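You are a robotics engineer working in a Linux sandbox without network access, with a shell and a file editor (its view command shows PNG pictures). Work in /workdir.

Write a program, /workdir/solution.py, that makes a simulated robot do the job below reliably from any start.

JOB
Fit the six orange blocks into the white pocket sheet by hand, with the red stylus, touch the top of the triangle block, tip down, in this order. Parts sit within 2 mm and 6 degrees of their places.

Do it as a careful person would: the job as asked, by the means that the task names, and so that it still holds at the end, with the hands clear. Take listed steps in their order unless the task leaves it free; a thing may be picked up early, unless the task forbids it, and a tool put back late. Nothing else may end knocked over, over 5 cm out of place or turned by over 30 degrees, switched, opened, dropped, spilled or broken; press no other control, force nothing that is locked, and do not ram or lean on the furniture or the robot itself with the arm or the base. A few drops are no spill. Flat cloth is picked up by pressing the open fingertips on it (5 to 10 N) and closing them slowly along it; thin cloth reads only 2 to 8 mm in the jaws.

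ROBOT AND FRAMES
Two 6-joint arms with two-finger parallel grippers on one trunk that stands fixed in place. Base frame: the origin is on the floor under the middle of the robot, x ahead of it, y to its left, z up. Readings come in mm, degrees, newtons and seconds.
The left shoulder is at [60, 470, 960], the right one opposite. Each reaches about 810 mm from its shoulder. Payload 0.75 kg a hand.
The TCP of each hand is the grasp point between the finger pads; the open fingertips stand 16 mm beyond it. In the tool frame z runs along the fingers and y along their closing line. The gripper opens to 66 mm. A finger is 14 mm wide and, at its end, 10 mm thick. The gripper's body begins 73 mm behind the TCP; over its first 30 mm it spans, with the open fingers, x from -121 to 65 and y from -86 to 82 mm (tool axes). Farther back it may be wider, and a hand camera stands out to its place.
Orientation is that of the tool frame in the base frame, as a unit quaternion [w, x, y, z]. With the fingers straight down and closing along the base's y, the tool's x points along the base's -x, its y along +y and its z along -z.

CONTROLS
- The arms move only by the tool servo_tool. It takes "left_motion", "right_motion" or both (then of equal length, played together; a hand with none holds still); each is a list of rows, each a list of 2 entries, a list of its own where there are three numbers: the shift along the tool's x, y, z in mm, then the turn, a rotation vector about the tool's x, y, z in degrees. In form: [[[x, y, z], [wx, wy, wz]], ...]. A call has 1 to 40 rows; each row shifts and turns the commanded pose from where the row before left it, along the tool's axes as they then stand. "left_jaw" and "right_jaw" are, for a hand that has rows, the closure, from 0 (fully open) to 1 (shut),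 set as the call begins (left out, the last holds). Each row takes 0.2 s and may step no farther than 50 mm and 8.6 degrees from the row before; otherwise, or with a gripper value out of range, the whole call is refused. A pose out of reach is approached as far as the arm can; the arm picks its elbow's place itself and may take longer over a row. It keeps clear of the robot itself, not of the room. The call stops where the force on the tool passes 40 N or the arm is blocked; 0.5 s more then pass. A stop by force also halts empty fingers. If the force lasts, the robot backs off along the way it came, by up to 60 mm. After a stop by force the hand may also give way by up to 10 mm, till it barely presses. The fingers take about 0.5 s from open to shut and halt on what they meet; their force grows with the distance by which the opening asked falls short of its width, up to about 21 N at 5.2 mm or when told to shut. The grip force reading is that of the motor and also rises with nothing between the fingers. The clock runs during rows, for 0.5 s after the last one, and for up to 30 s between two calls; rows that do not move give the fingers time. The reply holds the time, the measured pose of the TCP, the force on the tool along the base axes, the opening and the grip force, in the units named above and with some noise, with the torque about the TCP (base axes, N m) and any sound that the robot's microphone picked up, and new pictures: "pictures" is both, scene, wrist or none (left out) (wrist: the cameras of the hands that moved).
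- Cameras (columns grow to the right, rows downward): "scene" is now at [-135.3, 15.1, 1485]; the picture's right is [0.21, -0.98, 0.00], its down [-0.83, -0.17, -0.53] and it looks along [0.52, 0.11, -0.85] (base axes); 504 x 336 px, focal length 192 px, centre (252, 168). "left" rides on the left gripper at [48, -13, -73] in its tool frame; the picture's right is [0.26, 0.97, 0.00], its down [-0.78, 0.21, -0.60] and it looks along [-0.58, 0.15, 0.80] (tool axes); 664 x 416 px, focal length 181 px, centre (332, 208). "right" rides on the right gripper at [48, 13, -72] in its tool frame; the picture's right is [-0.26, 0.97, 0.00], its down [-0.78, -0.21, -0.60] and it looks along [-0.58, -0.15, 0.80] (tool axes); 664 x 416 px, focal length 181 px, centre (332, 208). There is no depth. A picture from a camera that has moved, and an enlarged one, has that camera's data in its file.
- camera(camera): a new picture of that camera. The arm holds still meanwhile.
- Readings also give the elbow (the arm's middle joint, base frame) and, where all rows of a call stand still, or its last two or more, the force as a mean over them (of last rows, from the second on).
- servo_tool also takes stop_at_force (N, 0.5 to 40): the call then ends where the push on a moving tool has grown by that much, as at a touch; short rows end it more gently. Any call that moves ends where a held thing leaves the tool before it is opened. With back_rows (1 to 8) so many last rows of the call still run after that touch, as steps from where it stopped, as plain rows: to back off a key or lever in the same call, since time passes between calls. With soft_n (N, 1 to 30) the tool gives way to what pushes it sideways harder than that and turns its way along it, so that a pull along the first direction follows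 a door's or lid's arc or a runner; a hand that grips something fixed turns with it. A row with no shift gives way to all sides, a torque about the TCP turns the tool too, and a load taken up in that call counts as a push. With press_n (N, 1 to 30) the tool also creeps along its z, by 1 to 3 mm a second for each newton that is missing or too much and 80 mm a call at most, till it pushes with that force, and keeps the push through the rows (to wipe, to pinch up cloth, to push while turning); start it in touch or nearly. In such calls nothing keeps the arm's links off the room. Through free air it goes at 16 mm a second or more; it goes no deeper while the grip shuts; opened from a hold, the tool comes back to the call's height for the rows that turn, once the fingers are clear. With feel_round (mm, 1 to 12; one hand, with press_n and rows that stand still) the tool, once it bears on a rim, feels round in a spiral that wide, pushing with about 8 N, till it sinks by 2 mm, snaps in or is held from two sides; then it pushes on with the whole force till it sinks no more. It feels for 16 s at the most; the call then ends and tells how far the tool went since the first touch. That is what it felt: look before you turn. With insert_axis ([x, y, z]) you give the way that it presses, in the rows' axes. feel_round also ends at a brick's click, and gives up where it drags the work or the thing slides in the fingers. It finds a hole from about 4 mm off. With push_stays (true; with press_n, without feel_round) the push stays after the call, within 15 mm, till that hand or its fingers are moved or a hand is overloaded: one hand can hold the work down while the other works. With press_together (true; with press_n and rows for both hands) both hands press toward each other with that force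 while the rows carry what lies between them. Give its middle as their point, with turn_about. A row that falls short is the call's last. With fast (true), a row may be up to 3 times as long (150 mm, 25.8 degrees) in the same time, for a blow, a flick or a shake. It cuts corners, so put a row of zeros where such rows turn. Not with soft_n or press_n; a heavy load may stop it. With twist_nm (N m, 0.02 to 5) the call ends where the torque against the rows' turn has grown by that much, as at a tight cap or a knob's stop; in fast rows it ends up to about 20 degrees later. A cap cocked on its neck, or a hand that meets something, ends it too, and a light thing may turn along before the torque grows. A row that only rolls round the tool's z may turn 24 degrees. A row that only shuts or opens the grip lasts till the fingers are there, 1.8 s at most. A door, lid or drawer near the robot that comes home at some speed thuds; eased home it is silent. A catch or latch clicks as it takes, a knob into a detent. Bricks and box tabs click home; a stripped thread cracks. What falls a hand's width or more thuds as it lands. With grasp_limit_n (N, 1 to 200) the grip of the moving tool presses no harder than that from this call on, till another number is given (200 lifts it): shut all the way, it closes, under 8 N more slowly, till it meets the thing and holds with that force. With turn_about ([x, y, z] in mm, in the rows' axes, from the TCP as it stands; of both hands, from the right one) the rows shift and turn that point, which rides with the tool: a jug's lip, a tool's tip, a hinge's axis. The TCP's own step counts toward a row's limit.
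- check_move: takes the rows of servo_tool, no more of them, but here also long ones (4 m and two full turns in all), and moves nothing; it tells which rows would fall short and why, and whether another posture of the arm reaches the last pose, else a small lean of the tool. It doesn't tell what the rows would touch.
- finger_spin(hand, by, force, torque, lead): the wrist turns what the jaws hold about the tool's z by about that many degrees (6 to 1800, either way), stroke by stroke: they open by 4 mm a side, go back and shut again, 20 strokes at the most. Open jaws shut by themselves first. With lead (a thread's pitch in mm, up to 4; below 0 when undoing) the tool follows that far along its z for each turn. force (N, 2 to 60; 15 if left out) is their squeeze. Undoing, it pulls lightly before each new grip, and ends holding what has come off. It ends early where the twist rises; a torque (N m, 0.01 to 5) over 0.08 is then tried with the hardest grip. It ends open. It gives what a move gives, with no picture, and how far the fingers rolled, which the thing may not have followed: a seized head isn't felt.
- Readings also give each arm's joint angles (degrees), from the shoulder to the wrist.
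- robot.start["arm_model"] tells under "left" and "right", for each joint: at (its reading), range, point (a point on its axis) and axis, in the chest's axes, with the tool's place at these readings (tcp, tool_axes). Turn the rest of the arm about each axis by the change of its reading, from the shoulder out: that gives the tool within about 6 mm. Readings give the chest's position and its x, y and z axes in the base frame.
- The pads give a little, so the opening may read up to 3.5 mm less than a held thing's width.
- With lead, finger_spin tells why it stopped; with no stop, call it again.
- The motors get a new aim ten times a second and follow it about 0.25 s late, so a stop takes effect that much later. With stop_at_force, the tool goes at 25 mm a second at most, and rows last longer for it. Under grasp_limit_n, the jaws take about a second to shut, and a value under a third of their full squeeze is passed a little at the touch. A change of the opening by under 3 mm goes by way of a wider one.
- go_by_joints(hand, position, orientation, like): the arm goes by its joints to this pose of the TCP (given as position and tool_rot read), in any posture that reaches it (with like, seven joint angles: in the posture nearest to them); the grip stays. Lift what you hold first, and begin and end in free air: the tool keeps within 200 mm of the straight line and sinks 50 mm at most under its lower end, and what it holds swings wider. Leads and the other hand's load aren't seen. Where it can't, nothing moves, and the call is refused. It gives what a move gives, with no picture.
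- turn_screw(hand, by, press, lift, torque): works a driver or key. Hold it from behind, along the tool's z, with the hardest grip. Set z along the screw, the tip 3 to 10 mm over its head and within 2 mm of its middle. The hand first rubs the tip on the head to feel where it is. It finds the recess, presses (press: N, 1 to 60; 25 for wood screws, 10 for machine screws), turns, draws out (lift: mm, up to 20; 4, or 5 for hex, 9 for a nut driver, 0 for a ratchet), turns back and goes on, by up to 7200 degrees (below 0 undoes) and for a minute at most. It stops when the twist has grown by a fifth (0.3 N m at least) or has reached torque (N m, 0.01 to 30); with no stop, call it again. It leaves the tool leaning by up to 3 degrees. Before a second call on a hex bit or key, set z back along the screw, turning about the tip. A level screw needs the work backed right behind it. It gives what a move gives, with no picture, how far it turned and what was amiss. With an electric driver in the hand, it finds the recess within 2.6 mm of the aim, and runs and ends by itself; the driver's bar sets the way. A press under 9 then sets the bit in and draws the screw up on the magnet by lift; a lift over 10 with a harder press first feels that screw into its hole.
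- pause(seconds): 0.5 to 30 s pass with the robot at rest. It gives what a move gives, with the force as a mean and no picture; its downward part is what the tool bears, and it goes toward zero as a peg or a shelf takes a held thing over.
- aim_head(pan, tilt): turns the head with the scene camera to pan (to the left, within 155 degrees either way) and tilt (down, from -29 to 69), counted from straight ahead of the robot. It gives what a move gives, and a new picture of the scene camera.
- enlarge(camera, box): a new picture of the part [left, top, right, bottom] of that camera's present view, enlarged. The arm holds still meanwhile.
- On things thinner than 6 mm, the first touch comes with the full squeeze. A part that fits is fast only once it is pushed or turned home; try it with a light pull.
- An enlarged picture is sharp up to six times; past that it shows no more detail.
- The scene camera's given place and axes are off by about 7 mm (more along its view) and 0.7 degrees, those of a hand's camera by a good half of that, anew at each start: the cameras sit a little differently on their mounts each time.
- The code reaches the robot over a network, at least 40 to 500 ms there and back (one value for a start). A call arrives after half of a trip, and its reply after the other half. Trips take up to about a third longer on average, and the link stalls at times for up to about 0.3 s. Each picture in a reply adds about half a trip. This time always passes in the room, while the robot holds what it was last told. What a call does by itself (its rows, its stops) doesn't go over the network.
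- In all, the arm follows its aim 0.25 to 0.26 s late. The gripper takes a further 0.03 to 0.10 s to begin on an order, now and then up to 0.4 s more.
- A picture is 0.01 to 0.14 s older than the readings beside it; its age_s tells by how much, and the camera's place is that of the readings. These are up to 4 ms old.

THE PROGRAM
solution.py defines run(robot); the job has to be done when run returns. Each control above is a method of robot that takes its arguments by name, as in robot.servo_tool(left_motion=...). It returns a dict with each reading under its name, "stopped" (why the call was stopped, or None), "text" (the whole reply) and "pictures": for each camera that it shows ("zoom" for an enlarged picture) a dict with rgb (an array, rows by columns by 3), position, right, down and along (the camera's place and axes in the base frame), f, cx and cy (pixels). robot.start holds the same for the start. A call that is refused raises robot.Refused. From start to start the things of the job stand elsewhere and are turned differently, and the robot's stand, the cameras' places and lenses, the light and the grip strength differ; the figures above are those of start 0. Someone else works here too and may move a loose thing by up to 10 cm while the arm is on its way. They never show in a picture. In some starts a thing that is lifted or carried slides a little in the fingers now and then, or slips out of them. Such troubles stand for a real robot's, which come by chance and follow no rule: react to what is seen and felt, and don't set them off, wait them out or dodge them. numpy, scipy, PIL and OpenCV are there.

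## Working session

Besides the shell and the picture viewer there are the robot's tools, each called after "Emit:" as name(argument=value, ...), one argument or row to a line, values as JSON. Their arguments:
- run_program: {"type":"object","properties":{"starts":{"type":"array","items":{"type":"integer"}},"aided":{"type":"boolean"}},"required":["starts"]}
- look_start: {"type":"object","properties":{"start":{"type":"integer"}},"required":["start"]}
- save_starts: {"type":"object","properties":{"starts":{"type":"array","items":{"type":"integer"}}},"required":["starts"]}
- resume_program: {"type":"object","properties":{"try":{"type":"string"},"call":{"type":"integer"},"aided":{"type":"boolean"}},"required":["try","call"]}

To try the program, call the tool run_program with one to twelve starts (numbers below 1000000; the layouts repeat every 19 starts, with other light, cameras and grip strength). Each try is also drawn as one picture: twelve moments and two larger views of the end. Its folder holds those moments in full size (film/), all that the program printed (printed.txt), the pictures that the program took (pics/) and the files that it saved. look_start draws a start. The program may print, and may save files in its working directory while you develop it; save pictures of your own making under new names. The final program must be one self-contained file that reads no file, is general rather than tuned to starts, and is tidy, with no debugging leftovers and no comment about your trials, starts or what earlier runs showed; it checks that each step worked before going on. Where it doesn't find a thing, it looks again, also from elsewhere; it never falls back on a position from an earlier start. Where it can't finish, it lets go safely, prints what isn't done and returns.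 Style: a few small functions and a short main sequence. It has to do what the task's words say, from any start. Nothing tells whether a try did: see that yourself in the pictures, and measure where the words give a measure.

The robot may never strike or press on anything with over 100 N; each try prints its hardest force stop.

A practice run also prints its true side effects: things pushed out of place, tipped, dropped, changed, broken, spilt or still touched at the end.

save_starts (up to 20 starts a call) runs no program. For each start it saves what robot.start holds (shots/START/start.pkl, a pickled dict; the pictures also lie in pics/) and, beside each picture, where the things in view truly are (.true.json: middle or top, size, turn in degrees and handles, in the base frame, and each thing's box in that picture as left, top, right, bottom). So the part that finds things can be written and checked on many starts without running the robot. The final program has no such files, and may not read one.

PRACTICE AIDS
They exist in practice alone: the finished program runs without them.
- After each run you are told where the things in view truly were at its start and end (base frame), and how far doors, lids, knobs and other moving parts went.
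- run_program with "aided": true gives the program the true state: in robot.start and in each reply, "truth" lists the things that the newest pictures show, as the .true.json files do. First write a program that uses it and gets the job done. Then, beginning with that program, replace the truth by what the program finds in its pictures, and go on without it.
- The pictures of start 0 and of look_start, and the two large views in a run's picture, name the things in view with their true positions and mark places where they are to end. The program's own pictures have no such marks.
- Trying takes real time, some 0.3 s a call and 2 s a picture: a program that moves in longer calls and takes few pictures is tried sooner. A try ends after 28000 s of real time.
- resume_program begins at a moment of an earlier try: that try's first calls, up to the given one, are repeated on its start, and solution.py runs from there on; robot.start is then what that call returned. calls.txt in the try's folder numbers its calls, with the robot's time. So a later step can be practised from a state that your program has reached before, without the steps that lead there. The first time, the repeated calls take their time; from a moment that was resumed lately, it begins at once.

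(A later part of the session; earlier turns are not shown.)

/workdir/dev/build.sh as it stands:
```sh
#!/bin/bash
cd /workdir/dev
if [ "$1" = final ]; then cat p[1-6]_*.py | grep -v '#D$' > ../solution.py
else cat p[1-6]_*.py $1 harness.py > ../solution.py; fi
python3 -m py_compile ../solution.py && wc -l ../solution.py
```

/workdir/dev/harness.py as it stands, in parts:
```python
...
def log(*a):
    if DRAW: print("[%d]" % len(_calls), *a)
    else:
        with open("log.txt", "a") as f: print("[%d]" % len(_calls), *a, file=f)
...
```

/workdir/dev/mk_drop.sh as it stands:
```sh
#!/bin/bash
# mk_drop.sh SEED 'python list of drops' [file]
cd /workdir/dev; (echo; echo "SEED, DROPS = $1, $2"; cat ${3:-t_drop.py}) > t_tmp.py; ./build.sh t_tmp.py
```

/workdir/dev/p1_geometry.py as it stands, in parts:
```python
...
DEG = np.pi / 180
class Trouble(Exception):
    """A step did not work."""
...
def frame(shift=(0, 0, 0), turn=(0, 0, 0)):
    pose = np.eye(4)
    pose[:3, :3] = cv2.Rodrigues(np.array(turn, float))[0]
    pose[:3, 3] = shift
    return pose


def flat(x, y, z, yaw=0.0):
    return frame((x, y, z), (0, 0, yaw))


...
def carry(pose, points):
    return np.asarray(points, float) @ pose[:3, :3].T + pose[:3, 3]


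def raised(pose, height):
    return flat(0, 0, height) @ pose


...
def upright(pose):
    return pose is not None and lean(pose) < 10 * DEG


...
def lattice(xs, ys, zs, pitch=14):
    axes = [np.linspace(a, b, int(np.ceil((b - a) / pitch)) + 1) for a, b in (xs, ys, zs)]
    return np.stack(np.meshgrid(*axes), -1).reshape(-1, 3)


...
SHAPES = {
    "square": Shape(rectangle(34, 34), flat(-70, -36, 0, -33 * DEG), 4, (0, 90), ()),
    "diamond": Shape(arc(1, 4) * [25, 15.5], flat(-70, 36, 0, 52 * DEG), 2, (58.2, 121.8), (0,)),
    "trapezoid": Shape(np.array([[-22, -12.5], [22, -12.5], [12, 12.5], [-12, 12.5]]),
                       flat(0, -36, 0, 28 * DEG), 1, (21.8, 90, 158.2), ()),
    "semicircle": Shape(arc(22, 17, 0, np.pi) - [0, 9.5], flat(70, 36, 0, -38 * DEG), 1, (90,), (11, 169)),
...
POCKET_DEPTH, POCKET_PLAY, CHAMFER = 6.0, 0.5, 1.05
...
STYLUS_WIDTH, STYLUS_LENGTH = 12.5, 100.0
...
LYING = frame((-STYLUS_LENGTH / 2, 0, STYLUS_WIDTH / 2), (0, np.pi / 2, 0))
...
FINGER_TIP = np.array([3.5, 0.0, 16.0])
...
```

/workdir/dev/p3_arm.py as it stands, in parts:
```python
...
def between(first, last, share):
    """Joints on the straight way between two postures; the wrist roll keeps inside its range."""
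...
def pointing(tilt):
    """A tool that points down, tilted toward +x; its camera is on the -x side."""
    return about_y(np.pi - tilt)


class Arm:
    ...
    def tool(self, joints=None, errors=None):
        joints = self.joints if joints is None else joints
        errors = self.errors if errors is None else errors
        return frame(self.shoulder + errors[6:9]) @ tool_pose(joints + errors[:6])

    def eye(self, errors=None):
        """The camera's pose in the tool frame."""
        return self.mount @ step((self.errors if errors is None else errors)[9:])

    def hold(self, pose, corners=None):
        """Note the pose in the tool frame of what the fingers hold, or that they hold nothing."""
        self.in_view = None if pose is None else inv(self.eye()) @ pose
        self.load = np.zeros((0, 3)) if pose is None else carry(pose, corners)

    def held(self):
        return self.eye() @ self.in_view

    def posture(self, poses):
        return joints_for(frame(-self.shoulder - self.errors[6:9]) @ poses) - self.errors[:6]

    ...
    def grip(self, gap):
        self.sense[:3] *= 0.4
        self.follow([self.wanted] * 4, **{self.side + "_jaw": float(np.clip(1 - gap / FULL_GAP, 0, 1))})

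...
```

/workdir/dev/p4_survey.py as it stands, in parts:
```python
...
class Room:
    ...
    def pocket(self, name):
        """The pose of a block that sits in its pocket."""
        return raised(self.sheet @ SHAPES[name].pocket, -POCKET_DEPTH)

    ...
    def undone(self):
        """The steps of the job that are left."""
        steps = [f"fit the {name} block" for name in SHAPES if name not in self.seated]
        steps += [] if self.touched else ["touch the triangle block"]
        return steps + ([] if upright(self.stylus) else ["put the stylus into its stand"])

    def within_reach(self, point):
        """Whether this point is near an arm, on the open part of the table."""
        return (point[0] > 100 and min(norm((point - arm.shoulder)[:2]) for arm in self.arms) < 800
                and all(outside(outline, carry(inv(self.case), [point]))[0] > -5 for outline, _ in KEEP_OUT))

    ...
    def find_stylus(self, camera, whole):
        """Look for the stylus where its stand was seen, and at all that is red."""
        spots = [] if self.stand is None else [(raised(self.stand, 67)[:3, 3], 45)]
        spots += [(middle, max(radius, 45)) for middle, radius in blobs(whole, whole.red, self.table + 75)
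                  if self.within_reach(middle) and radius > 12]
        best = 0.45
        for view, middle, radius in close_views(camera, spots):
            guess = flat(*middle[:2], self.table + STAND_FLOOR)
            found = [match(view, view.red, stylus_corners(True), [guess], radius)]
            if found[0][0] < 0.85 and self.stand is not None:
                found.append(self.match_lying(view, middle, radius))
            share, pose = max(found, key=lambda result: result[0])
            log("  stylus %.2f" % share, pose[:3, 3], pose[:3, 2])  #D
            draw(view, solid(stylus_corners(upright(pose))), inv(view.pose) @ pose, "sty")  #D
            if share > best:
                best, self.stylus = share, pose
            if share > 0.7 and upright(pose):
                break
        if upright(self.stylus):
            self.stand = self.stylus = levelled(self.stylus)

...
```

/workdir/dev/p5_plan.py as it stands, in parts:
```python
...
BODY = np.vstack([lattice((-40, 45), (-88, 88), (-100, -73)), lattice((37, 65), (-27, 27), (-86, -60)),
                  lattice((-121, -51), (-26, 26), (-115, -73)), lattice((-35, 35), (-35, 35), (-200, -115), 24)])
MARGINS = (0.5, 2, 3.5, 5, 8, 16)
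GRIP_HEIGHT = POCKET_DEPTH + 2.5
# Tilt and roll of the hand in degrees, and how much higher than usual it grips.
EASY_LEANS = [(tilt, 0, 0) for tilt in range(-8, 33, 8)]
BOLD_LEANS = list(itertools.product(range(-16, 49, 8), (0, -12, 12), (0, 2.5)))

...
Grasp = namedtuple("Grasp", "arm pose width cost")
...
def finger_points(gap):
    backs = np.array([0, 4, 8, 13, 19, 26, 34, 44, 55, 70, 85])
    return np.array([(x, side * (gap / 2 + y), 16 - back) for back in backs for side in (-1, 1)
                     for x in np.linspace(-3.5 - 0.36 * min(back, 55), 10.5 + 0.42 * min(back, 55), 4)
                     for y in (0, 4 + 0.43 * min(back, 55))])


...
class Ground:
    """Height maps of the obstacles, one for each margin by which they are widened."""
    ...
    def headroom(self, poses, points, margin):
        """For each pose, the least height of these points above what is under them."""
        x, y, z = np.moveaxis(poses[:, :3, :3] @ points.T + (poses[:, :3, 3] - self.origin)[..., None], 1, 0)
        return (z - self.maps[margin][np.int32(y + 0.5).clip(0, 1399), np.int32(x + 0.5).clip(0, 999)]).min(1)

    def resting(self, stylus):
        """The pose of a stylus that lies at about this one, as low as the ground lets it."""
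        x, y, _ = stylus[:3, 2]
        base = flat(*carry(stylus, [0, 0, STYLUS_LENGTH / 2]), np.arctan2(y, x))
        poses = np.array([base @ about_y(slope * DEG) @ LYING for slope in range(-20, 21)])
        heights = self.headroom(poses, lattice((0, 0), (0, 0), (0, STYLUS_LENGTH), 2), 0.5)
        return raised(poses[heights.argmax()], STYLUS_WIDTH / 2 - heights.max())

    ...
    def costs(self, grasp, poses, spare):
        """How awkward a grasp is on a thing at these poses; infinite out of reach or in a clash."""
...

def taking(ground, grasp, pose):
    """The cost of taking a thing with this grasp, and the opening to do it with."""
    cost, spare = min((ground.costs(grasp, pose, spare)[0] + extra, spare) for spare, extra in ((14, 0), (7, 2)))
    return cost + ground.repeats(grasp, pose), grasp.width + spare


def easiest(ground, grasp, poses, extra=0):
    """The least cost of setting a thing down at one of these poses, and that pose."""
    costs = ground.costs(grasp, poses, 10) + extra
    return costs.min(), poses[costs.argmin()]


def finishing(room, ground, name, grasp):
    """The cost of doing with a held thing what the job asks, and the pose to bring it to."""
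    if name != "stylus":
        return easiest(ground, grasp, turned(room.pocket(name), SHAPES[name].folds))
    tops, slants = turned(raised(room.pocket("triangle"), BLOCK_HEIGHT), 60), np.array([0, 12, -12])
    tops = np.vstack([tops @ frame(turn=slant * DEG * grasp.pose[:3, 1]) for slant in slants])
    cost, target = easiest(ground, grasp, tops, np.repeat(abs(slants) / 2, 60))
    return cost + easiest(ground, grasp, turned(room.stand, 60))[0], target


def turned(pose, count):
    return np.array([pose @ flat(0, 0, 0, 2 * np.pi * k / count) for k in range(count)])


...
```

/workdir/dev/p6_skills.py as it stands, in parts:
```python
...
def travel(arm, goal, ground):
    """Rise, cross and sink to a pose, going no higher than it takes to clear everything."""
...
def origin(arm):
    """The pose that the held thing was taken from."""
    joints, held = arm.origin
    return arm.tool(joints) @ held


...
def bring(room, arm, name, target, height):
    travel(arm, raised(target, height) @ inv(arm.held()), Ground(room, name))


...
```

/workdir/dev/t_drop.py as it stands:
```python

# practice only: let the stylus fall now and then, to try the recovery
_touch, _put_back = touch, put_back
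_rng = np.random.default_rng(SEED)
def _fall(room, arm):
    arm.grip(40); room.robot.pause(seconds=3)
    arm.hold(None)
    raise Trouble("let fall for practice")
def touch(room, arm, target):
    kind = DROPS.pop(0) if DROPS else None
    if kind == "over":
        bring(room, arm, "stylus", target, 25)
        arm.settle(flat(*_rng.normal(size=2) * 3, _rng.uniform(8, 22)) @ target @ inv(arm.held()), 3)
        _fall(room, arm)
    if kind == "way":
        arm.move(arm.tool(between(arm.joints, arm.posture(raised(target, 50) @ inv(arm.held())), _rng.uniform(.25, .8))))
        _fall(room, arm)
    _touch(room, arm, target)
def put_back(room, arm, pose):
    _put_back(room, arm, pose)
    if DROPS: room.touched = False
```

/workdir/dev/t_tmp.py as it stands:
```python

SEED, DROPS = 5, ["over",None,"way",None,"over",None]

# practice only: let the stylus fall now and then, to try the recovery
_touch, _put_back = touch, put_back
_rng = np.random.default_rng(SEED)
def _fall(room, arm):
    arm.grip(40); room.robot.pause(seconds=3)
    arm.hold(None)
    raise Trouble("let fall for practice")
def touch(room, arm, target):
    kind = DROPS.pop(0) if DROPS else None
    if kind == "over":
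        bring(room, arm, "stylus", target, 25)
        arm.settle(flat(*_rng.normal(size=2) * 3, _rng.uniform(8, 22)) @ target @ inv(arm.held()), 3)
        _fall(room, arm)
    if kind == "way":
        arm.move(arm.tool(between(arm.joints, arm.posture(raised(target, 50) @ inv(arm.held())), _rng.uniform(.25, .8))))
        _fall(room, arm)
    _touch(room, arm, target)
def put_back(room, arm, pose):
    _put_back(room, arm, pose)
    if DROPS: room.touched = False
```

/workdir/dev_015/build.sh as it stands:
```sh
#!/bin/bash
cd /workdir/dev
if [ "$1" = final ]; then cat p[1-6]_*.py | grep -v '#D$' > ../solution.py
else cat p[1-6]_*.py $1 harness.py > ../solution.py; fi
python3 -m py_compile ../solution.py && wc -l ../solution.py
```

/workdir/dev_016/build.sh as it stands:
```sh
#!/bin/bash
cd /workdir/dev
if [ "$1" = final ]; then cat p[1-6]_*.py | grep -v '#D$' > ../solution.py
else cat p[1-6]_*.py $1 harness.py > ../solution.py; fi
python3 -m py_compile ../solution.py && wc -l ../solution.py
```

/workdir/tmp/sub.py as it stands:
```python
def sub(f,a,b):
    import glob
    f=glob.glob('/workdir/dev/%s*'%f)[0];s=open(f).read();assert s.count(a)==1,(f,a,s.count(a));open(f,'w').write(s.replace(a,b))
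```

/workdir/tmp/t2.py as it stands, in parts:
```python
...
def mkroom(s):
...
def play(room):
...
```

```bash
cd /workdir/tmp && cat > t6.py <<'E'
from t2 import *
rng=np.random.default_rng(int(sys.argv[1]));n=ok=0
if len(sys.argv[1])>1: exec(open('/workdir/tmp/patch.py').read(),S.__dict__)
rng=np.random.default_rng(int(sys.argv[1])%10)
for s in map(int,sys.argv[2:]):
  for k in range(5):
    room=mkroom(s);room.loose={};room.seated=set(SHAPES);g=Ground(room,tallest=35)
    while True:
        a=rng.uniform()**2;p=room.stand[:3,3]*a+(1-a)*room.pocket('triangle')[:3,3]+np.r_[rng.normal(size=2)*50,0]
        st=g.resting(flat(*p,rng.uniform(0,6.28))@LYING);pts=carry(st,lattice((0,0),(0,0),(0,100),5))
        if carry(inv(room.sheet),pts)[:,1].max()<158 and norm((pts-room.stand[:3,3])[:,:2],axis=1).min()>30 and abs(st[2,2])<.2:break
    room.stylus=st;t0=time.time();out=play(room);n+=1;ok+='STUCK' not in out[-1]
    print(carry(inv(room.sheet)@st,[0,0,50]).round(),'%.0f'%(np.arctan2(st[1,2],st[0,2])/DEG),' '.join(out).replace('sty:',''),end='| ')
print('\n',ok,n)
E
cat > patch.py <<'E'
def stylus_grasps(room, ground):
    spins, grasps = turned(np.eye(4), 60), []
    standing = upright(room.stylus)
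    tilts, best = (range(24, 77, 4), 36) if standing else (range(54, 127, 8), 72)
    for arm, tilt, height, less in itertools.product(room.arms, tilts, range(48 if standing else 24, 85, 12), (0,2,3.5)):
        depth = 8 if standing else min(4, (5.2 - less - 7 * abs(np.cos(tilt * DEG))) / np.sin(tilt * DEG))
        pose = frame((0, 0, height)) @ pointing(tilt * DEG) @ frame([0, 0, depth] - FINGER_TIP)
        grasp = Grasp(arm, pose, STYLUS_WIDTH, ((tilt - best) / 24) ** 2 + abs(height - 74) / 30 + less)
        spin = spins[ground.costs(grasp, room.stylus @ spins, 7).argmin()]
        grasps += [grasp, grasp._replace(pose=spin @ pose)]
    return grasps
E
(python3 t6.py 1 14 17 2 4 10 3 > o1.txt & python3 t6.py 11 14 17 2 4 10 3 > o2.txt; wait; cat o1.txt o2.txt)
```

```text
[49. 96.  6.] -19 l132>(25) r72(2)| [51. 65.  6.] 147 STUCK | [74. 74. 12.] -166 r72(2)| [239.   8.  -2.] 100 r72(2)| [ 61. -26.  18.] -129 r66(3)| [55. 56. 16.] 53 STUCK | [133. 119.  -6.] 69 STUCK | [50. 50. 14.] -59 l114>(19) r72(5)| [ 6. 17.  6.] -70 l108>(22) r72(5)| [145. 102.  -6.] -38 STUCK | [16. 86.  6.] -118 r54(7)| [140.  19.   4.] -122 r72(2)| [33. 71. 13.] 135 l66(2)| [-27.  67.  12.] 143 l72(2)| [135.  65.   5.] -125 r72(2)| [46. 93.  6.] -68 STUCK | [47. 35. 18.] 93 l72(2)| [90. 73.  6.] -149 r66(3)| [274.  12.   2.] 161 r78(2)| [91. -4.  6.] 102 r78>(9) r72(1)| [40. 19.  6.] -10 l84>(10) r72(2)| [145. 102.  -6.] -145 r72(2)| [191.  62.  -1.] 28 r102>(10) r72(1)| [151.  69.  -1.] -171 l72(2)| [-36. -20.  15.] 106 l72(2)| [141.  35.   5.] 83 l72(2)| [226.  88.  -1.] -135 r60(3)| [ 51. 124.  -6.] -87 STUCK | [126.  60.  -6.] -10 STUCK | [-19. -17.  15.] 75 l72(3)| 
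 23 30
[49. 96.  6.] -19 r126>(28) r70(2)| [51. 65.  6.] 147 STUCK | [74. 74. 12.] -166 r70(2)| [239.   8.  -2.] 100 r70(2)| [ 61. -26.  18.] -129 r62(3)| [55. 56. 16.] 53 l118>(29) r70(6)| [133. 119.  -6.] 69 STUCK | [50. 50. 14.] -59 l110>(19) r70(6)| [ 6. 17.  6.] -70 l110>(22) r70(6)| [145. 102.  -6.] -38 l126>(33) r70(5)| [16. 86.  6.] -118 r54(7)| [140.  19.   4.] -122 r70(2)| [33. 71. 13.] 135 l62(3)| [-27.  67.  12.] 143 l62(2)| [135.  65.   5.] -125 r70(2)| [46. 93.  6.] -68 l102>(16) r70(2)| [47. 35. 18.] 93 l70(2)| [90. 73.  6.] -149 r70(5)| [274.  12.   2.] 161 r78(2)| [91. -4.  6.] 102 r78>(9) r70(1)| [40. 19.  6.] -10 l86>(10) r70(2)| [145. 102.  -6.] -145 r70(2)| [191.  62.  -1.] 28 r102>(10) r70(1)| [151.  69.  -1.] -171 l70(2)| [-36. -20.  15.] 106 l70(2)| [141.  35.   5.] 83 l70(2)| [226.  88.  -1.] -135 r54(4)| [ 51. 124.  -6.] -87 STUCK | [126.  60.  -6.] -10 l110>(23) r70(2)| [-19. -17.  15.] 75 l70(4)| 
 27 30
```

```bash
cd /workdir/tmp && python3 - <<'E'
s=open('/workdir/dev/p5_plan.py').read()
a=s.index('def stylus_grasps(');b=s.index('def taking(')
s=s[:a]+'''def stylus_holds(standing):
    """Tilt to the stylus's axis, height along it, how far the fingertips pass the axis, and a cost."""
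    if standing:
        return [(tilt, height, 8, ((tilt - 36) / 24) ** 2)
                for tilt in range(24, 77, 4) for height in range(48, 85, 12)]
    return [(tilt, height, min(4, (low - 7 * abs(np.cos(tilt * DEG))) / np.sin(tilt * DEG)),
             ((tilt - 72) / 24) ** 2 + 5.2 - low)
            for tilt in range(54, 127, 8) for height in range(24, 85, 12) for low in (5.2, 2.7)]


def stylus_grasps(room, ground):
    """Each hold twice: from the side that is easiest now, and from above as the stylus lies."""
    spins, grasps = turned(np.eye(4), 60), []
    for arm, (tilt, height, depth, cost) in itertools.product(room.arms, stylus_holds(upright(room.stylus))):
        pose = frame((0, 0, height)) @ pointing(tilt * DEG) @ frame([0, 0, depth] - FINGER_TIP)
        grasp = Grasp(arm, pose, STYLUS_WIDTH, cost + abs(height - 74) / 30)
        spin = spins[ground.costs(grasp, room.stylus @ spins, 7).argmin()]
        grasps += [grasp, grasp._replace(pose=spin @ pose)]
    return grasps


'''+s[b:]
open('/workdir/dev/p5_plan.py','w').write(s)
s=open('/workdir/dev/t_drop.py').read()
s=s.replace('''    _touch(room, arm, target)''','''    if kind == "tray":
        _, there = easiest(Ground(room, "stylus"), _grasp[0], turned(room.tray @ flat(*_rng.normal(size=2) * 10, 8), 60))
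        bring(room, arm, "stylus", there, 6)
        _fall(room, arm)
    _touch(room, arm, target)''')
s+='''_use, _grasp = use_stylus, [None]
def use_stylus(room, grasp, target):
    _grasp[0] = grasp
    _use(room, grasp, target)
'''
open('/workdir/dev/t_drop.py','w').write(s)
E
cd /workdir; dev/mk_drop.sh 5 '["tray",None,"tray",None,"tray",None]'
```

```text
1458 ../solution.py
```

Emit:
resume_program(
  try="017_start14",
  call=333,
)

```text
start 14: the program ran to its end; ended at 1059 s after 223 calls; force stops 0; side effects: none; picture: runs/025_start14/film.png
truly, at the start (base frame, mm): square block middle [465.0, -195.0, 763.0], turned -84.0 degrees; triangle block middle [409.0, -221.0, 763.0], turned -83.0 degrees; semicircle block middle [332.0, -100.0, 759.0], turned 91.0 degrees; pentagon block middle [436.0, -129.0, 763.0], turned 33.0 degrees; diamond block middle [334.0, -185.0, 759.0], turned 96.0 degrees; trapezoid block middle [547.0, -306.0, 759.0], turned -171.0 degrees; red stylus middle [563.0, -204.0, 808.0], turned -88.0 degrees; pocket sheet middle [455.0, 45.0, 756.0], turned -90.0 degrees; carrying handle middle [619.0, 15.0, 789.0], turned to -0.0 degrees (shut 0.0, open 90.0); left latch lever middle [621.0, 175.0, 822.0], turned to -0.0 degrees (shut 0.0, open 110.0); block tray middle [430.0, -195.0, 754.0], turned -90.0 degrees; left latch loop middle [621.0, 175.0, 809.0], turned to 0.0 degrees (shut 0.0, open 170.0); right latch lever middle [621.0, -145.0, 822.0], turned to -0.0 degrees (shut 0.0, open 110.0); power switch middle [623.0, -223.0, 805.0], turned to 12.0 degrees (shut -12.0, open 12.0); stylus stand middle [563.0, -204.0, 772.0], turned -88.0 degrees; stop button rim middle [689.0, -246.0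, 854.0], turned to -0.0 degrees (shut 0.0, open 50.0)
truly, at the end (base frame, mm): square block middle [418.0, 114.0, 765.0], turned 147.0 degrees; triangle block middle [486.0, 48.0, 765.0], turned 54.0 degrees; semicircle block middle [491.0, -26.0, 765.0], turned -128.0 degrees; pentagon block middle [415.0, -25.0, 765.0], turned 73.0 degrees; diamond block middle [489.0, 115.0, 765.0], turned 142.0 degrees; trapezoid block middle [418.0, 45.0, 765.0], turned -62.0 degrees; red stylus middle [570.0, -198.0, 808.0], turned -38.0 degrees; block tray middle [424.0, -195.0, 754.0], turned -88.0 degrees
truly, parts that move: carrying handle turns from 0 (shut) to 90 (open) degrees: -0 at the start, -0 to -0 on the way, -0 at the end; left latch lever turns from 0 (shut) to 110 (open) degrees: -0 at the start, -0 to -0 on the way, -0 at the end; left latch loop turns from 0 (shut) to 170 (open) degrees: 0 at the start, 0 to 0 on the way, 0 at the end; right latch lever turns from 0 (shut) to 110 (open) degrees: -0 at the start, -0 to -0 on the way, -0 at the end; power switch turns from -12 (shut) to 12 (open) degrees: 12 at the start, 12 to 12 on the way, 12 at the end; stop button rim turns from 0 (shut) to 50 (open) degrees: -0 at the start, -0 to -0 on the way, -0 at the end; right latch loop turns from 0 (shut) to 170 (open) degrees: 0 at the start, 0 to 0 on the way, 0 at the end; emergency stop button slides from 0 (shut) to 4 (open) mm: -0 at the start, -0 to -0 on the way, -0 at the end
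Trouble: let fall for practice
Trouble: the sheet is not where it was seen
Trouble: let fall for practice
Trouble: let fall for practice
Done.
real time 784 s, calls 219, pictures 85
```

```bash
cd /workdir/tmp && grep -v "sits\|settle\|tray\|lying\|sheet share\|survey" ../runs/025_start14/log.txt | sed -n '14,200p' | grep -v "stylus 0\.[0-3]" | cut -c1-112
```

```text
[28] PLAN stylus right cost 0.3 tilt 32 [491.31  43.65 778.14] 
[31]   see stylus 0.62 [-6.12 -0.49 -0.41] [-1.28 -0.51 -0.  ]
[33]   see stylus 0.76 [ 0.38  1.02 -2.05] [-0.08 -0.51 -0.  ]
[36]   sunk [-0.9   1.21 -0.74]
[37]   gripped gap 11.9 of 12.5 [-0.43  1.14 -0.62]
[39]   held stylus 0.96 gap 11.9 [ 1.96  2.49  1.24  1.76 -3.52 -2.99]
[42] TROUBLE let fall for practice
[49]   stylus 0.95 [ 445.7  -231.2   764.69] [0.93 0.36 0.09]
[49] LOOKOUT [ 492.13 -213.18  769.04]
[52]   calib right share 0.82 [0.12 0.82 0.82] [3.94 0.95 6.74] [ 0.54  1.4  -0.93]
[54]   stylus 0.40 [ 645.92 -213.59  760.39] [0.98 0.19 0.  ]
[55]   stylus 1.00 [ 443.33 -231.09  764.51] [0.91 0.39 0.09]
[56]   stylus 0.43 [ 777.83 -188.39  760.39] [-0.98 -0.19  0.  ]
[58]   from [ 443.33 -231.09  764.51] [0.91 0.39 0.09] [-11.73   0.    76.33]
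[58] PLAN stylus right cost 2.5 tilt 86 [491.31  43.65 778.14] 
[61]   see stylus 1.00 [-3.28 -0.31 -3.54] [ 0.2  -0.84 -0.  ]
[63]   see stylus 1.00 [0.08 0.08 0.93] [ 0.04  0.38 -0.  ]
[65]   sunk [ 0.14  0.51 -0.35]
[66]   gripped gap 11.3 of 12.5 [-0.05  0.91 -1.03]
[68]   held stylus 1.00 gap 11.3 [-0.69  1.76 -0.71  0.76 -0.08  0.28]
[70]   calib right share 0.00 [0. 0. 0.] [0. 0. 0.] [ 0. -0.  0.]
[71]   calib right share 0.34 [0.   0.34 0.34] [0. 0. 0.] [0. 0. 0.]
[71] TROUBLE the sheet is not where it was seen
[74]   pressed 1 [-0.    0.23  0.84  0.01 -0.02  0.11]
[82]   stylus 0.98 [ 441.9  -226.49  764.51] [0.93 0.35 0.09]
[82] LOOKOUT [ 488.49 -208.87  768.87]
[85]   calib right share 0.82 [0.82 0.82 0.82] [ 2.26  0.75 -2.5 ] [ 0.02  0.75 -0.09]
[87]   stylus 0.45 [ 636.2  -223.01  760.39] [0.99 0.11 0.  ]
[88]   stylus 1.00 [ 438.34 -225.66  765.21] [0.92 0.38 0.07]
[89]   stylus 0.48 [ 772.01 -206.93  760.39] [-0.99 -0.13  0.  ]
[91]   from [ 438.34 -225.66  765.21] [0.92 0.38 0.07] [-12.15  -1.28  86.65]
[91] PLAN stylus right cost 7.8 tilt 94 [491.31  43.65 778.14] 
[94]   see stylus 0.99 [-1.86  1.06 -2.56] [0.39 0.61 0.  ]
[96]   see stylus 0.98 [-0.61 -0.08  1.  ] [ 0.02  0.25 -0.  ]
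[98]   sunk [-0.7  -0.49 -0.07]
[99]   gripped gap 11.9 of 12.5 [-0.    1.   -0.25]
[101]   held stylus 1.00 gap 11.9 [ 0.78  0.78  1.6   0.02 -0.05  0.15]
[104] TROUBLE let fall for practice
[112]   stylus 0.92 [ 433.3  -210.1   764.39] [-0.54  0.84  0.  ]
[112] LOOKOUT [ 406.29 -168.02  764.39]
[115]   calib right share 0.94 [0.94 0.94 0.94] [0.15 0.64 0.26] [-0.26  0.27 -0.26]
[118]   stylus 0.89 [ 427.57 -214.54  764.39] [-0.52  0.85  0.  ]
[120]   from [ 427.57 -214.54  764.39] [-0.52  0.85  0.  ] [-11.03   0.    79.74]
[120] PLAN stylus right cost 1.6 tilt 70 [491.31  43.65 778.14] 
[123]   see stylus 0.95 [-0.22  3.44 -1.26] [ 0.6   1.58 -0.  ]
[125]   see stylus 0.95 [-0.04 -0.75 -0.22] [-0.08 -1.48 -0.  ]
[127]   sunk [-1.53 -0.66 -0.08]
[128]   gripped gap 11.9 of 12.5 [-1.01 -0.15 -0.17]
[130]   held stylus 0.96 gap 11.9 [ 1.86  0.5   1.07 -0.26 -0.01 -3.19]
[132]   calib right share 0.92 [0.12 0.92 0.92] [ 8.23 -2.8   4.48] [-0.96  0.06 -0.73]
[133]   held stylus 0.99 gap 11.9 [ 2.3   0.57  1.22  0.44 -0.08  2.96]
[135]   pressed 7 [ 1.98  3.8   2.1   0.59 -0.96  0.29]
[139]   see stand 0.00 [-8. -8.  0.]
[140]   held stylus 0.78 gap 11.8 [ 0.78  0.1  -1.92  0.17  0.01 -3.8 ]
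[142]   see stand 0.12 [ 2.42 -4.78 -0.08]
[143]   held stylus 0.90 gap 11.8 [-0.1   0.1  -0.05  0.22 -0.04  4.39]
[145]   pressed 0 [-0.9   0.6  -0.2   0.03  0.37 -0.09]
[146]   pressed 2 [-0.32  3.11  3.02  0.35 -0.12 -0.06]
[154]   stylus 0.84 [ 570.96 -201.83  762.58] [-0.05  0.04  1.  ]
[154]   from [ 570.96 -201.83  762.58] [0. 0. 1.] [-1.27  0.   80.64]
[154] PLAN stylus right cost 0.7 tilt 32 [491.33  43.67 778.14] 
[157]   see stylus 0.61 [-1.91  0.88  0.15] [-1.65 -0.06 -0.  ]
[159]   see stylus 0.70 [-0.84 -0.76  0.5 ] [-0.55 -0.17 -0.  ]
[161]   sunk [-0.35 -0.5  -0.43]
[162]   gripped gap 11.5 of 12.5 [-0.66 -0.39 -0.24]
[164]   held stylus 0.81 gap 11.5 [ 1.52 -0.38  0.78  0.12 -0.06  2.78]
[167] TROUBLE let fall for practice
[175]   stylus 0.77 [ 434.77 -183.38  764.39] [-0.99  0.14  0.07]
[175] LOOKOUT [ 385.4  -176.29  767.88]
[178]   calib right share 0.94 [0.94 0.94 0.94] [-2.29  1.53 -2.61] [-0.01  0.01 -0.13]
[181]   stylus 0.95 [ 433.75 -184.68  764.39] [-0.99  0.15  0.07]
[183]   from [ 433.75 -184.68  764.39] [-0.99  0.15  0.07] [-11.03   0.    79.74]
[183] PLAN stylus right cost 1.8 tilt 70 [491.33  43.67 778.14] 
[186]   see stylus 0.91 [-0.31  1.42 -0.96] [0.43 1.54 0.  ]
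[188]   see stylus 0.85 [ 1.16 -0.34  2.02] [-0.32 -1.68 -0.  ]
[190]   sunk [-0.49 -0.56 -0.63]
[191]   gripped gap 11.5 of 12.5 [ 0.21 -0.69 -0.74]
[193]   held stylus 0.89 gap 11.5 [ 2.83  0.11  1.97 -0.33  0.06  4.16]
[196]   calib right share 0.97 [0.97 0.97 0.97] [ 1.06 -0.84  2.83] [-0.08 -0.1  -0.18]
[197]   held stylus 1.00 gap 11.6 [ 1.31  0.37  0.44  0.41 -0.07 -1.44]
[199]   pressed 7 [ 1.02  2.    1.53 -0.2  -0.76  0.21]
[203]   see stand 0.00 [-8. -8. -0.]
[204]   held stylus 0.81 gap 11.6 [ 0.2  -0.12 -0.24  0.11 -0.03 -6.61]
[206]   see stand 0.21 [-3.38 -3.3   0.06]
[207]   held stylus 0.95 gap 11.6 [-0.06  0.12 -0.07  0.15 -0.03  4.48]
[210]   pressed 0 [-1.55  0.26 -0.16 -0.12  0.33  0.12]
[211]   pressed 2 [-1.18  0.86  1.82 -0.03  0.11  0.03]
[219]   stylus 0.79 [ 573.18 -198.96  761.67] [-0.  0.  1.]
```

```bash
cd /workdir/tmp && python3 - <<'E'
from sub import sub
sub('p5','''    cost, target = easiest(ground, grasp, tops, np.repeat(abs(slants) / 2, 60))
''','''    blind = (tops @ grasp.pose)[:, 2, 2] > -np.cos(BLIND_TILT)
    cost, target = easiest(ground, grasp, tops, np.where(blind, np.inf, np.repeat(abs(slants) / 2, 60)))
''')
sub('p5','''GRIP_HEIGHT = POCKET_DEPTH + 2.5
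''','''GRIP_HEIGHT = POCKET_DEPTH + 2.5
# A hand that is tilted farther than this from the vertical does not see the sheet under it.
BLIND_TILT = 72 * DEG
''')
sub('p4','''            if share > best:
                best, self.stylus = share, pose
            if share > 0.7 and upright(pose):
                break
''','''            if share > best and self.within_reach(carry(pose, [0, 0, STYLUS_LENGTH / 2])):
                best, self.stylus = share, pose
            if best > 0.7 and upright(self.stylus):
                break
''')
s=open('/workdir/dev/t_drop.py').read()
s=s.replace('''        bring(room, arm, "stylus", there, 6)
''','''        a = _rng.uniform(0, 6.28)
        bring(room, arm, "stylus", there @ frame(turn=(.15 * np.cos(a), .15 * np.sin(a), 0)), 6)
''')
open('/workdir/dev/t_drop.py','w').write(s)
E
cd /workdir; dev/mk_drop.sh 7 '["tray",None,"tray",None,"tray",None]'; sed -n '242,249p' runs/021_start7/calls.txt
```

```text
1462 ../solution.py
242 375.6 s servo_tool
243 377.1 s servo_tool
244 379.9 s servo_tool
245 380.7 s go_by_joints
246 381.8 s aim_head
247 382.0 s enlarge
248 382.8 s enlarge
249 387.4 s servo_tool
```

Emit:
resume_program(
  try="021_start7",
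  call=245,
)

```text
start 7: the program ran to its end; ended at 1112 s after 352 calls; force stops 0; side effects: none; picture: runs/026_start7/film.png
truly, at the start (base frame, mm): square block middle [415.0, -45.0, 763.0], turned -84.0 degrees; triangle block middle [273.0, -14.0, 759.0], turned 29.0 degrees; semicircle block middle [346.0, 19.0, 763.0], turned -78.0 degrees; pentagon block middle [417.0, 19.0, 763.0], turned -95.0 degrees; diamond block middle [345.0, -45.0, 763.0], turned -6.0 degrees; trapezoid block middle [403.0, -213.0, 759.0], turned -138.0 degrees; red stylus middle [524.0, -29.0, 808.0], turned -90.0 degrees; block tray middle [380.0, -45.0, 754.0], turned -90.0 degrees; power switch middle [573.0, -73.0, 805.0], turned to 12.0 degrees (shut -12.0, open 12.0); pocket sheet middle [405.0, 195.0, 756.0], turned -90.0 degrees; stop button rim middle [639.0, -96.0, 854.0], turned to -0.0 degrees (shut 0.0, open 50.0); emergency stop button middle [639.0, -96.0, 854.0], slid to -0.0 (shut 0.0, open 4.0); stylus stand middle [524.0, -29.0, 772.0], turned -90.0 degrees; right latch lever middle [571.0, 5.0, 822.0], turned to -0.0 degrees (shut 0.0, open 110.0); keypad cord middle [632.0, -200.0, 760.0]; capture key middle [636.0, -269.0, 776.0], slid to -0.0 (shut 0.0, open 3.0)
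truly, at the end (base frame, mm): square block middle [369.0, 265.0, 765.0], turned -123.0 degrees; triangle block middle [437.0, 199.0, 765.0], turned 54.0 degrees; semicircle block middle [443.0, 125.0, 765.0], turned -128.0 degrees; pentagon block middle [371.0, 126.0, 765.0], turned -70.0 degrees; diamond block middle [440.0, 265.0, 765.0], turned -38.0 degrees; trapezoid block middle [369.0, 195.0, 765.0], turned -61.0 degrees; red stylus middle [524.0, -22.0, 808.0], turned -13.0 degrees; left latch lever middle [571.0, 325.0, 822.0], turned to -0.0 degrees (shut 0.0, open 110.0); touch pointer middle [585.0, -525.0, 755.0], turned -90.0 degrees; pocket sheet middle [405.0, 195.0, 756.0], turned -90.0 degrees; save key middle [636.0, -371.0, 776.0], slid to -0.0 (shut 0.0, open 3.0); calibrate key middle [636.0, -337.0, 776.0], slid to -0.0 (shut 0.0, open 3.0); memory stick middle [644.0, -423.0, 754.0], turned -82.0 degrees
truly, parts that move: power switch turns from -12 (shut) to 12 (open) degrees: 12 at the start, 12 to 12 on the way, 12 at the end; stop button rim turns from 0 (shut) to 50 (open) degrees: -0 at the start, -0 to -0 on the way, -0 at the end; emergency stop button slides from 0 (shut) to 4 (open) mm: -0 at the start, -0 to -0 on the way, -0 at the end; right latch lever turns from 0 (shut) to 110 (open) degrees: -0 at the start, -0 to -0 on the way, -0 at the end; capture key slides from 0 (shut) to 3 (open) mm: -0 at the start, -0 to -0 on the way, -0 at the end; left latch lever turns from 0 (shut) to 110 (open) degrees: -0 at the start, -0 to -0 on the way, -0 at the end; left latch loop turns from 0 (shut) to 170 (open) degrees: 0 at the start, 0 to 0 on the way, 0 at the end; save key slides from 0 (shut) to 3 (open) mm: -0 at the start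, -0 to -0 on the way, -0 at the end
Trouble: let fall for practice
Trouble: the left arm fell short: out of reach
Trouble: let fall for practice
Trouble: let fall for practice
Done.
real time 1353 s, calls 348, pictures 126
```

```bash
cd /workdir/tmp && grep -v "sits\|settle\|tray\|lying\|sheet share\|survey\|held\|sunk\|calib" ../runs/026_start7/log.txt | sed -n '6,200p' | grep -v "stylus 0\.[0-3]" | cut -c1-100
```

```text
[28]   from [524.23 -27.52 750.64] [0. 0. 1.] [-1.25  1.39 80.53]
[28] PLAN stylus left cost 0.7 tilt 36 [440.48 195.57 766.8 ] 
[31]   see stylus 0.72 [-0.99 -1.4  -1.62] [-0.03  0.01  0.  ]
[33]   see stylus 0.74 [-0.16  0.05 -0.25] [-0.12 -0.12  0.  ]
[37]   gripped gap 11.7 of 12.5 [ 0.5  -0.5   1.12]
[42] TROUBLE let fall for practice
[50]   stylus 0.93 [382.41 -33.27 753.16] [-1.   -0.04  0.07]
[50] LOOKOUT [332.58 -35.39 756.65]
[56]   stylus 0.94 [380.46 -33.14 753.3 ] [-1.   -0.05  0.07]
[58]   from [380.46 -33.14 753.3 ] [-1.   -0.05  0.07] [-11.73   0.    76.33]
[58] PLAN stylus right cost 12.0 tilt 86 [363.31 -91.5  753.05] relay
[61]   see stylus 1.00 [-2.88  0.59 -2.14] [0.64 1.32 0.  ]
[63]   see stylus 1.00 [ 0.32 -0.3  -0.26] [-0.03 -0.41 -0.  ]
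[66]   gripped gap 12.1 of 12.5 [-0.51  0.34  0.57]
[73]   pressed 3 [-1.56  1.99  0.36 -0.04  0.1  -0.12]
[81]   stylus 0.96 [368.36 -90.89 753.05] [0.37 0.93 0.  ]
[81] LOOKOUT [386.68 -44.36 753.05]
[87]   stylus 1.00 [364.91 -91.67 753.05] [0.34 0.94 0.  ]
[89]   from [364.91 -91.67 753.05] [0.34 0.94 0.  ] [-11.03   0.    79.74]
[89] PLAN stylus left cost 1.9 tilt 70 [440.48 195.57 766.8 ] 
[92]   see stylus 1.00 [ 0.9  -0.03 -4.22] [-0.53 -1.   -0.  ]
[94]   see stylus 0.99 [-0.29  0.18  0.12] [ 0.06 -0.58 -0.  ]
[97]   gripped gap 11.6 of 12.5 [0.25 0.82 0.99]
[104]   pressed 7 [-0.66 -1.64 -1.75 -0.46  0.4   0.08]
[108]   see stand 0.00 [-8. -8. -0.]
[112]   see stand 0.61 [-0.21  0.25 -0.66]
[116]   pressed 0 [ 0.42  1.56  3.75 -0.55 -0.19  0.18]
[117] LAG [-0.13  5.17 -5.24 -0.2   0.17  0.43] [-63.84  82.1   20.73  73.91  71.03 -96.6 ]
[118] TROUBLE the left arm fell short: out of reach
[124]   pressed 1 [-0.7   1.22  0.7   0.05  0.04  0.27]
[132]   stylus 1.00 [371.78 -90.51 753.05] [0.36 0.93 0.  ]
[132] LOOKOUT [389.98 -43.94 753.05]
[138]   stylus 1.00 [365.31 -91.65 753.05] [0.32 0.95 0.  ]
[140]   from [365.31 -91.65 753.05] [0.32 0.95 0.  ] [-11.03   0.    91.74]
[140] PLAN stylus left cost 2.7 tilt 70 [440.49 195.57 766.8 ] 
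[143]   see stylus 1.00 [ 3.37 -0.78 -4.89] [-0.35  0.35  0.  ]
[145]   see stylus 0.99 [-0.4  -0.16  0.02] [ 0.23 -1.83  0.  ]
[149]   gripped gap 11.5 of 12.5 [0.68 0.66 1.48]
[153]   see stand 0.00 [-8. -8.  0.]
[157]   see stand 0.00 [-4. -4.  0.]
[160]   pressed 0 [-0.46 -1.21  0.85 -0.44  0.22 -0.16]
[161]   pressed 2 [ 1.55  0.79 -0.57 -0.41  0.16  0.03]
[169]   stylus 0.93 [523.25 -27.26 750.32] [0.02 0.04 1.  ]
[169]   from [523.25 -27.26 750.32] [0. 0. 1.] [-1.25  1.39 92.53]
[169] PLAN stylus left cost 1.4 tilt 36 [440.49 195.57 766.8 ] 
[172]   see stylus 0.59 [-0.2   1.3  -1.48] [-1.54  1.02  0.  ]
[174]   see stylus 0.78 [-0.3  -1.01 -1.34] [-0.4   0.69  0.  ]
[177]   gripped gap 11.2 of 12.5 [ 0.48  1.16 -1.41]
[183] TROUBLE let fall for practice
[191]   stylus 0.76 [392.47 -66.57 753.54] [-0.41 -0.91  0.05]
[191] LOOKOUT [ 371.97 -112.1   756.16]
[197]   stylus 0.99 [388.4  -67.76 753.44] [-0.45 -0.89  0.05]
[198]   stylus 0.46 [628.66 -40.86 749.05] [0.92 0.39 0.  ]
[200]   from [388.4  -67.76 753.44] [-0.45 -0.89  0.05] [-11.03   0.    91.74]
[200] PLAN stylus right cost 3.9 tilt 70 [440.49 195.57 766.8 ] 
[203]   see stylus 1.00 [-1.41  0.13 -2.76] [-0.48 -1.74 -0.  ]
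[205]   see stylus 1.00 [-0.05 -0.27  0.13] [-0.   -1.25 -0.  ]
[208]   gripped gap 11.7 of 12.5 [-1.05  0.13 -1.18]
[216]   pressed 7 [ 2.62 -0.9  -0.09 -0.18 -0.69  0.01]
[228]   see stand 0.00 [-8. -8.  0.]
[232]   see stand 0.00 [-4. -4.  0.]
[235]   pressed 0 [-0.17  2.52  1.2   0.26  0.25 -0.13]
[236]   pressed 2 [-0.19  2.36  0.11  0.13 -0.05 -0.13]
[244]   stylus 0.89 [526.52 -23.89 750.9 ] [ 0.   -0.01  1.  ]
[244]   from [526.52 -23.89 750.9 ] [0. 0. 1.] [-2.63  1.52 80.19]
[244] PLAN stylus left cost 1.5 tilt 44 [440.5  195.58 766.8 ] 
[247]   see stylus 0.86 [ 1.71  1.3  -2.9 ] [ 0.88 -0.41  0.  ]
[249]   see stylus 0.87 [ 0.49 -0.04 -0.27] [ 0.01 -0.18  0.  ]
[253]   gripped gap 11.6 of 12.5 [ 0.46  1.34 -0.8 ]
[258] TROUBLE let fall for practice
[266]   stylus 0.97 [364.45 -45.25 758.05] [-1.    0.07  0.  ]
[266] LOOKOUT [314.57 -41.75 758.05]
[272]   stylus 1.00 [361.2  -42.62 765.55] [-0.99  0.04 -0.16]
[275]   from [361.2  -42.62 765.55] [-0.99  0.04 -0.16] [-12.63   0.    72.89]
[275] PLAN stylus right cost 38.2 tilt 102 [357.15 -57.37 753.05] relay
[278]   see stylus 1.00 [-2.23 -1.42  2.64] [ 1.53  3.95 -0.  ]
[280]   see stylus 1.00 [-0.43 -0.4   0.6 ] [ 0.09  0.64 -0.  ]
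[285]   gripped gap 11.7 of 12.5 [-0.37  0.03 -0.69]
[293]   pressed 3 [ 0.11  0.14 -0.96 -0.21  0.25  0.13]
[301]   stylus 0.76 [356.65 -57.23 753.05] [0.64 0.77 0.  ]
[301] LOOKOUT [388.62 -18.78 753.05]
[307]   stylus 0.99 [355.31 -56.65 753.05] [0.63 0.78 0.  ]
[309]   from [355.31 -56.65 753.05] [0.63 0.78 0.  ] [-11.03   0.    79.74]
[309] PLAN stylus left cost 1.9 tilt 70 [440.5  195.58 766.8 ] 
[312]   see stylus 1.00 [ 1.04 -2.17 -4.54] [ 0.1  -0.05  0.  ]
[314]   see stylus 0.98 [-0.39  0.2   0.02] [ 0.25 -1.16  0.  ]
[319]   gripped gap 11.8 of 12.5 [ 1.04 -0.54  0.55]
[326]   pressed 7 [-0.97 -0.59 -1.81 -0.11  0.11  0.27]
[330]   see stand 0.00 [-8. -8.  0.]
[334]   see stand 0.78 [-1.32  2.06 -0.69]
[339]   pressed 0 [ 1.61 -0.04  1.93 -0.39 -0.2   0.07]
[340]   pressed 2 [ 3.16  0.89 -1.08 -0.36 -0.26  0.25]
[348]   stylus 0.87 [525.82 -21.44 750.8 ] [0. 0. 1.]
```

```bash
cd /workdir/tmp && python3 - <<'E'
from sub import sub
sub('p6','''    _, home = easiest(Ground(room, "stylus"), grasp, turned(room.stand, 60))
    put_back(room, grasp.arm, origin(grasp.arm) if upright(room.stylus) else home)
''','''    _, home = easiest(Ground(room, "stylus"), grasp._replace(pose=inv(grasp.arm.held())), turned(room.stand, 60))
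    put_back(room, grasp.arm, origin(grasp.arm) if upright(room.stylus) else home)
''')
E
cat > ../dev/t_drop2.py <<'E'

# practice only: let blocks fall on the way, to try the recovery
_bring, _count = bring, [0]
_rng = None
def bring(room, arm, name, target, height):
    global _rng
    if _rng is None: _rng = np.random.default_rng(SEED + int(room.sheet[0, 3] * 100))
    if name != "stylus" and _count[0] < DROPS and _rng.uniform() < 0.6:
        _count[0] += 1
        goal = raised(target, height) @ inv(arm.held())
        way = np.array([arm.tool(between(arm.joints, arm.posture(goal), s)) for s in np.linspace(0, 1, 60)])
        lack = 11 - Ground(room, name).headroom(way, np.vstack([BODY, finger_points(arm.gap), arm.load]), 16)
        level = max(goal[2, 3], (way[:, 2, 3] + lack)[lack > 0].max(initial=0))
        there = way[_rng.integers(8, 58)]
        travel(arm, raised(there, level - there[2, 3]), Ground(room, name))
        log("DROP", name, (arm.tool() @ arm.held())[:3, 3])
        arm.grip(66); room.robot.pause(seconds=2)
        arm.hold(None)
        raise Trouble("let fall")
    _bring(room, arm, name, target, height)
E
cd /workdir; dev/mk_drop.sh 1 7 t_drop2.py
```

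```text
1452 ../solution.py
```

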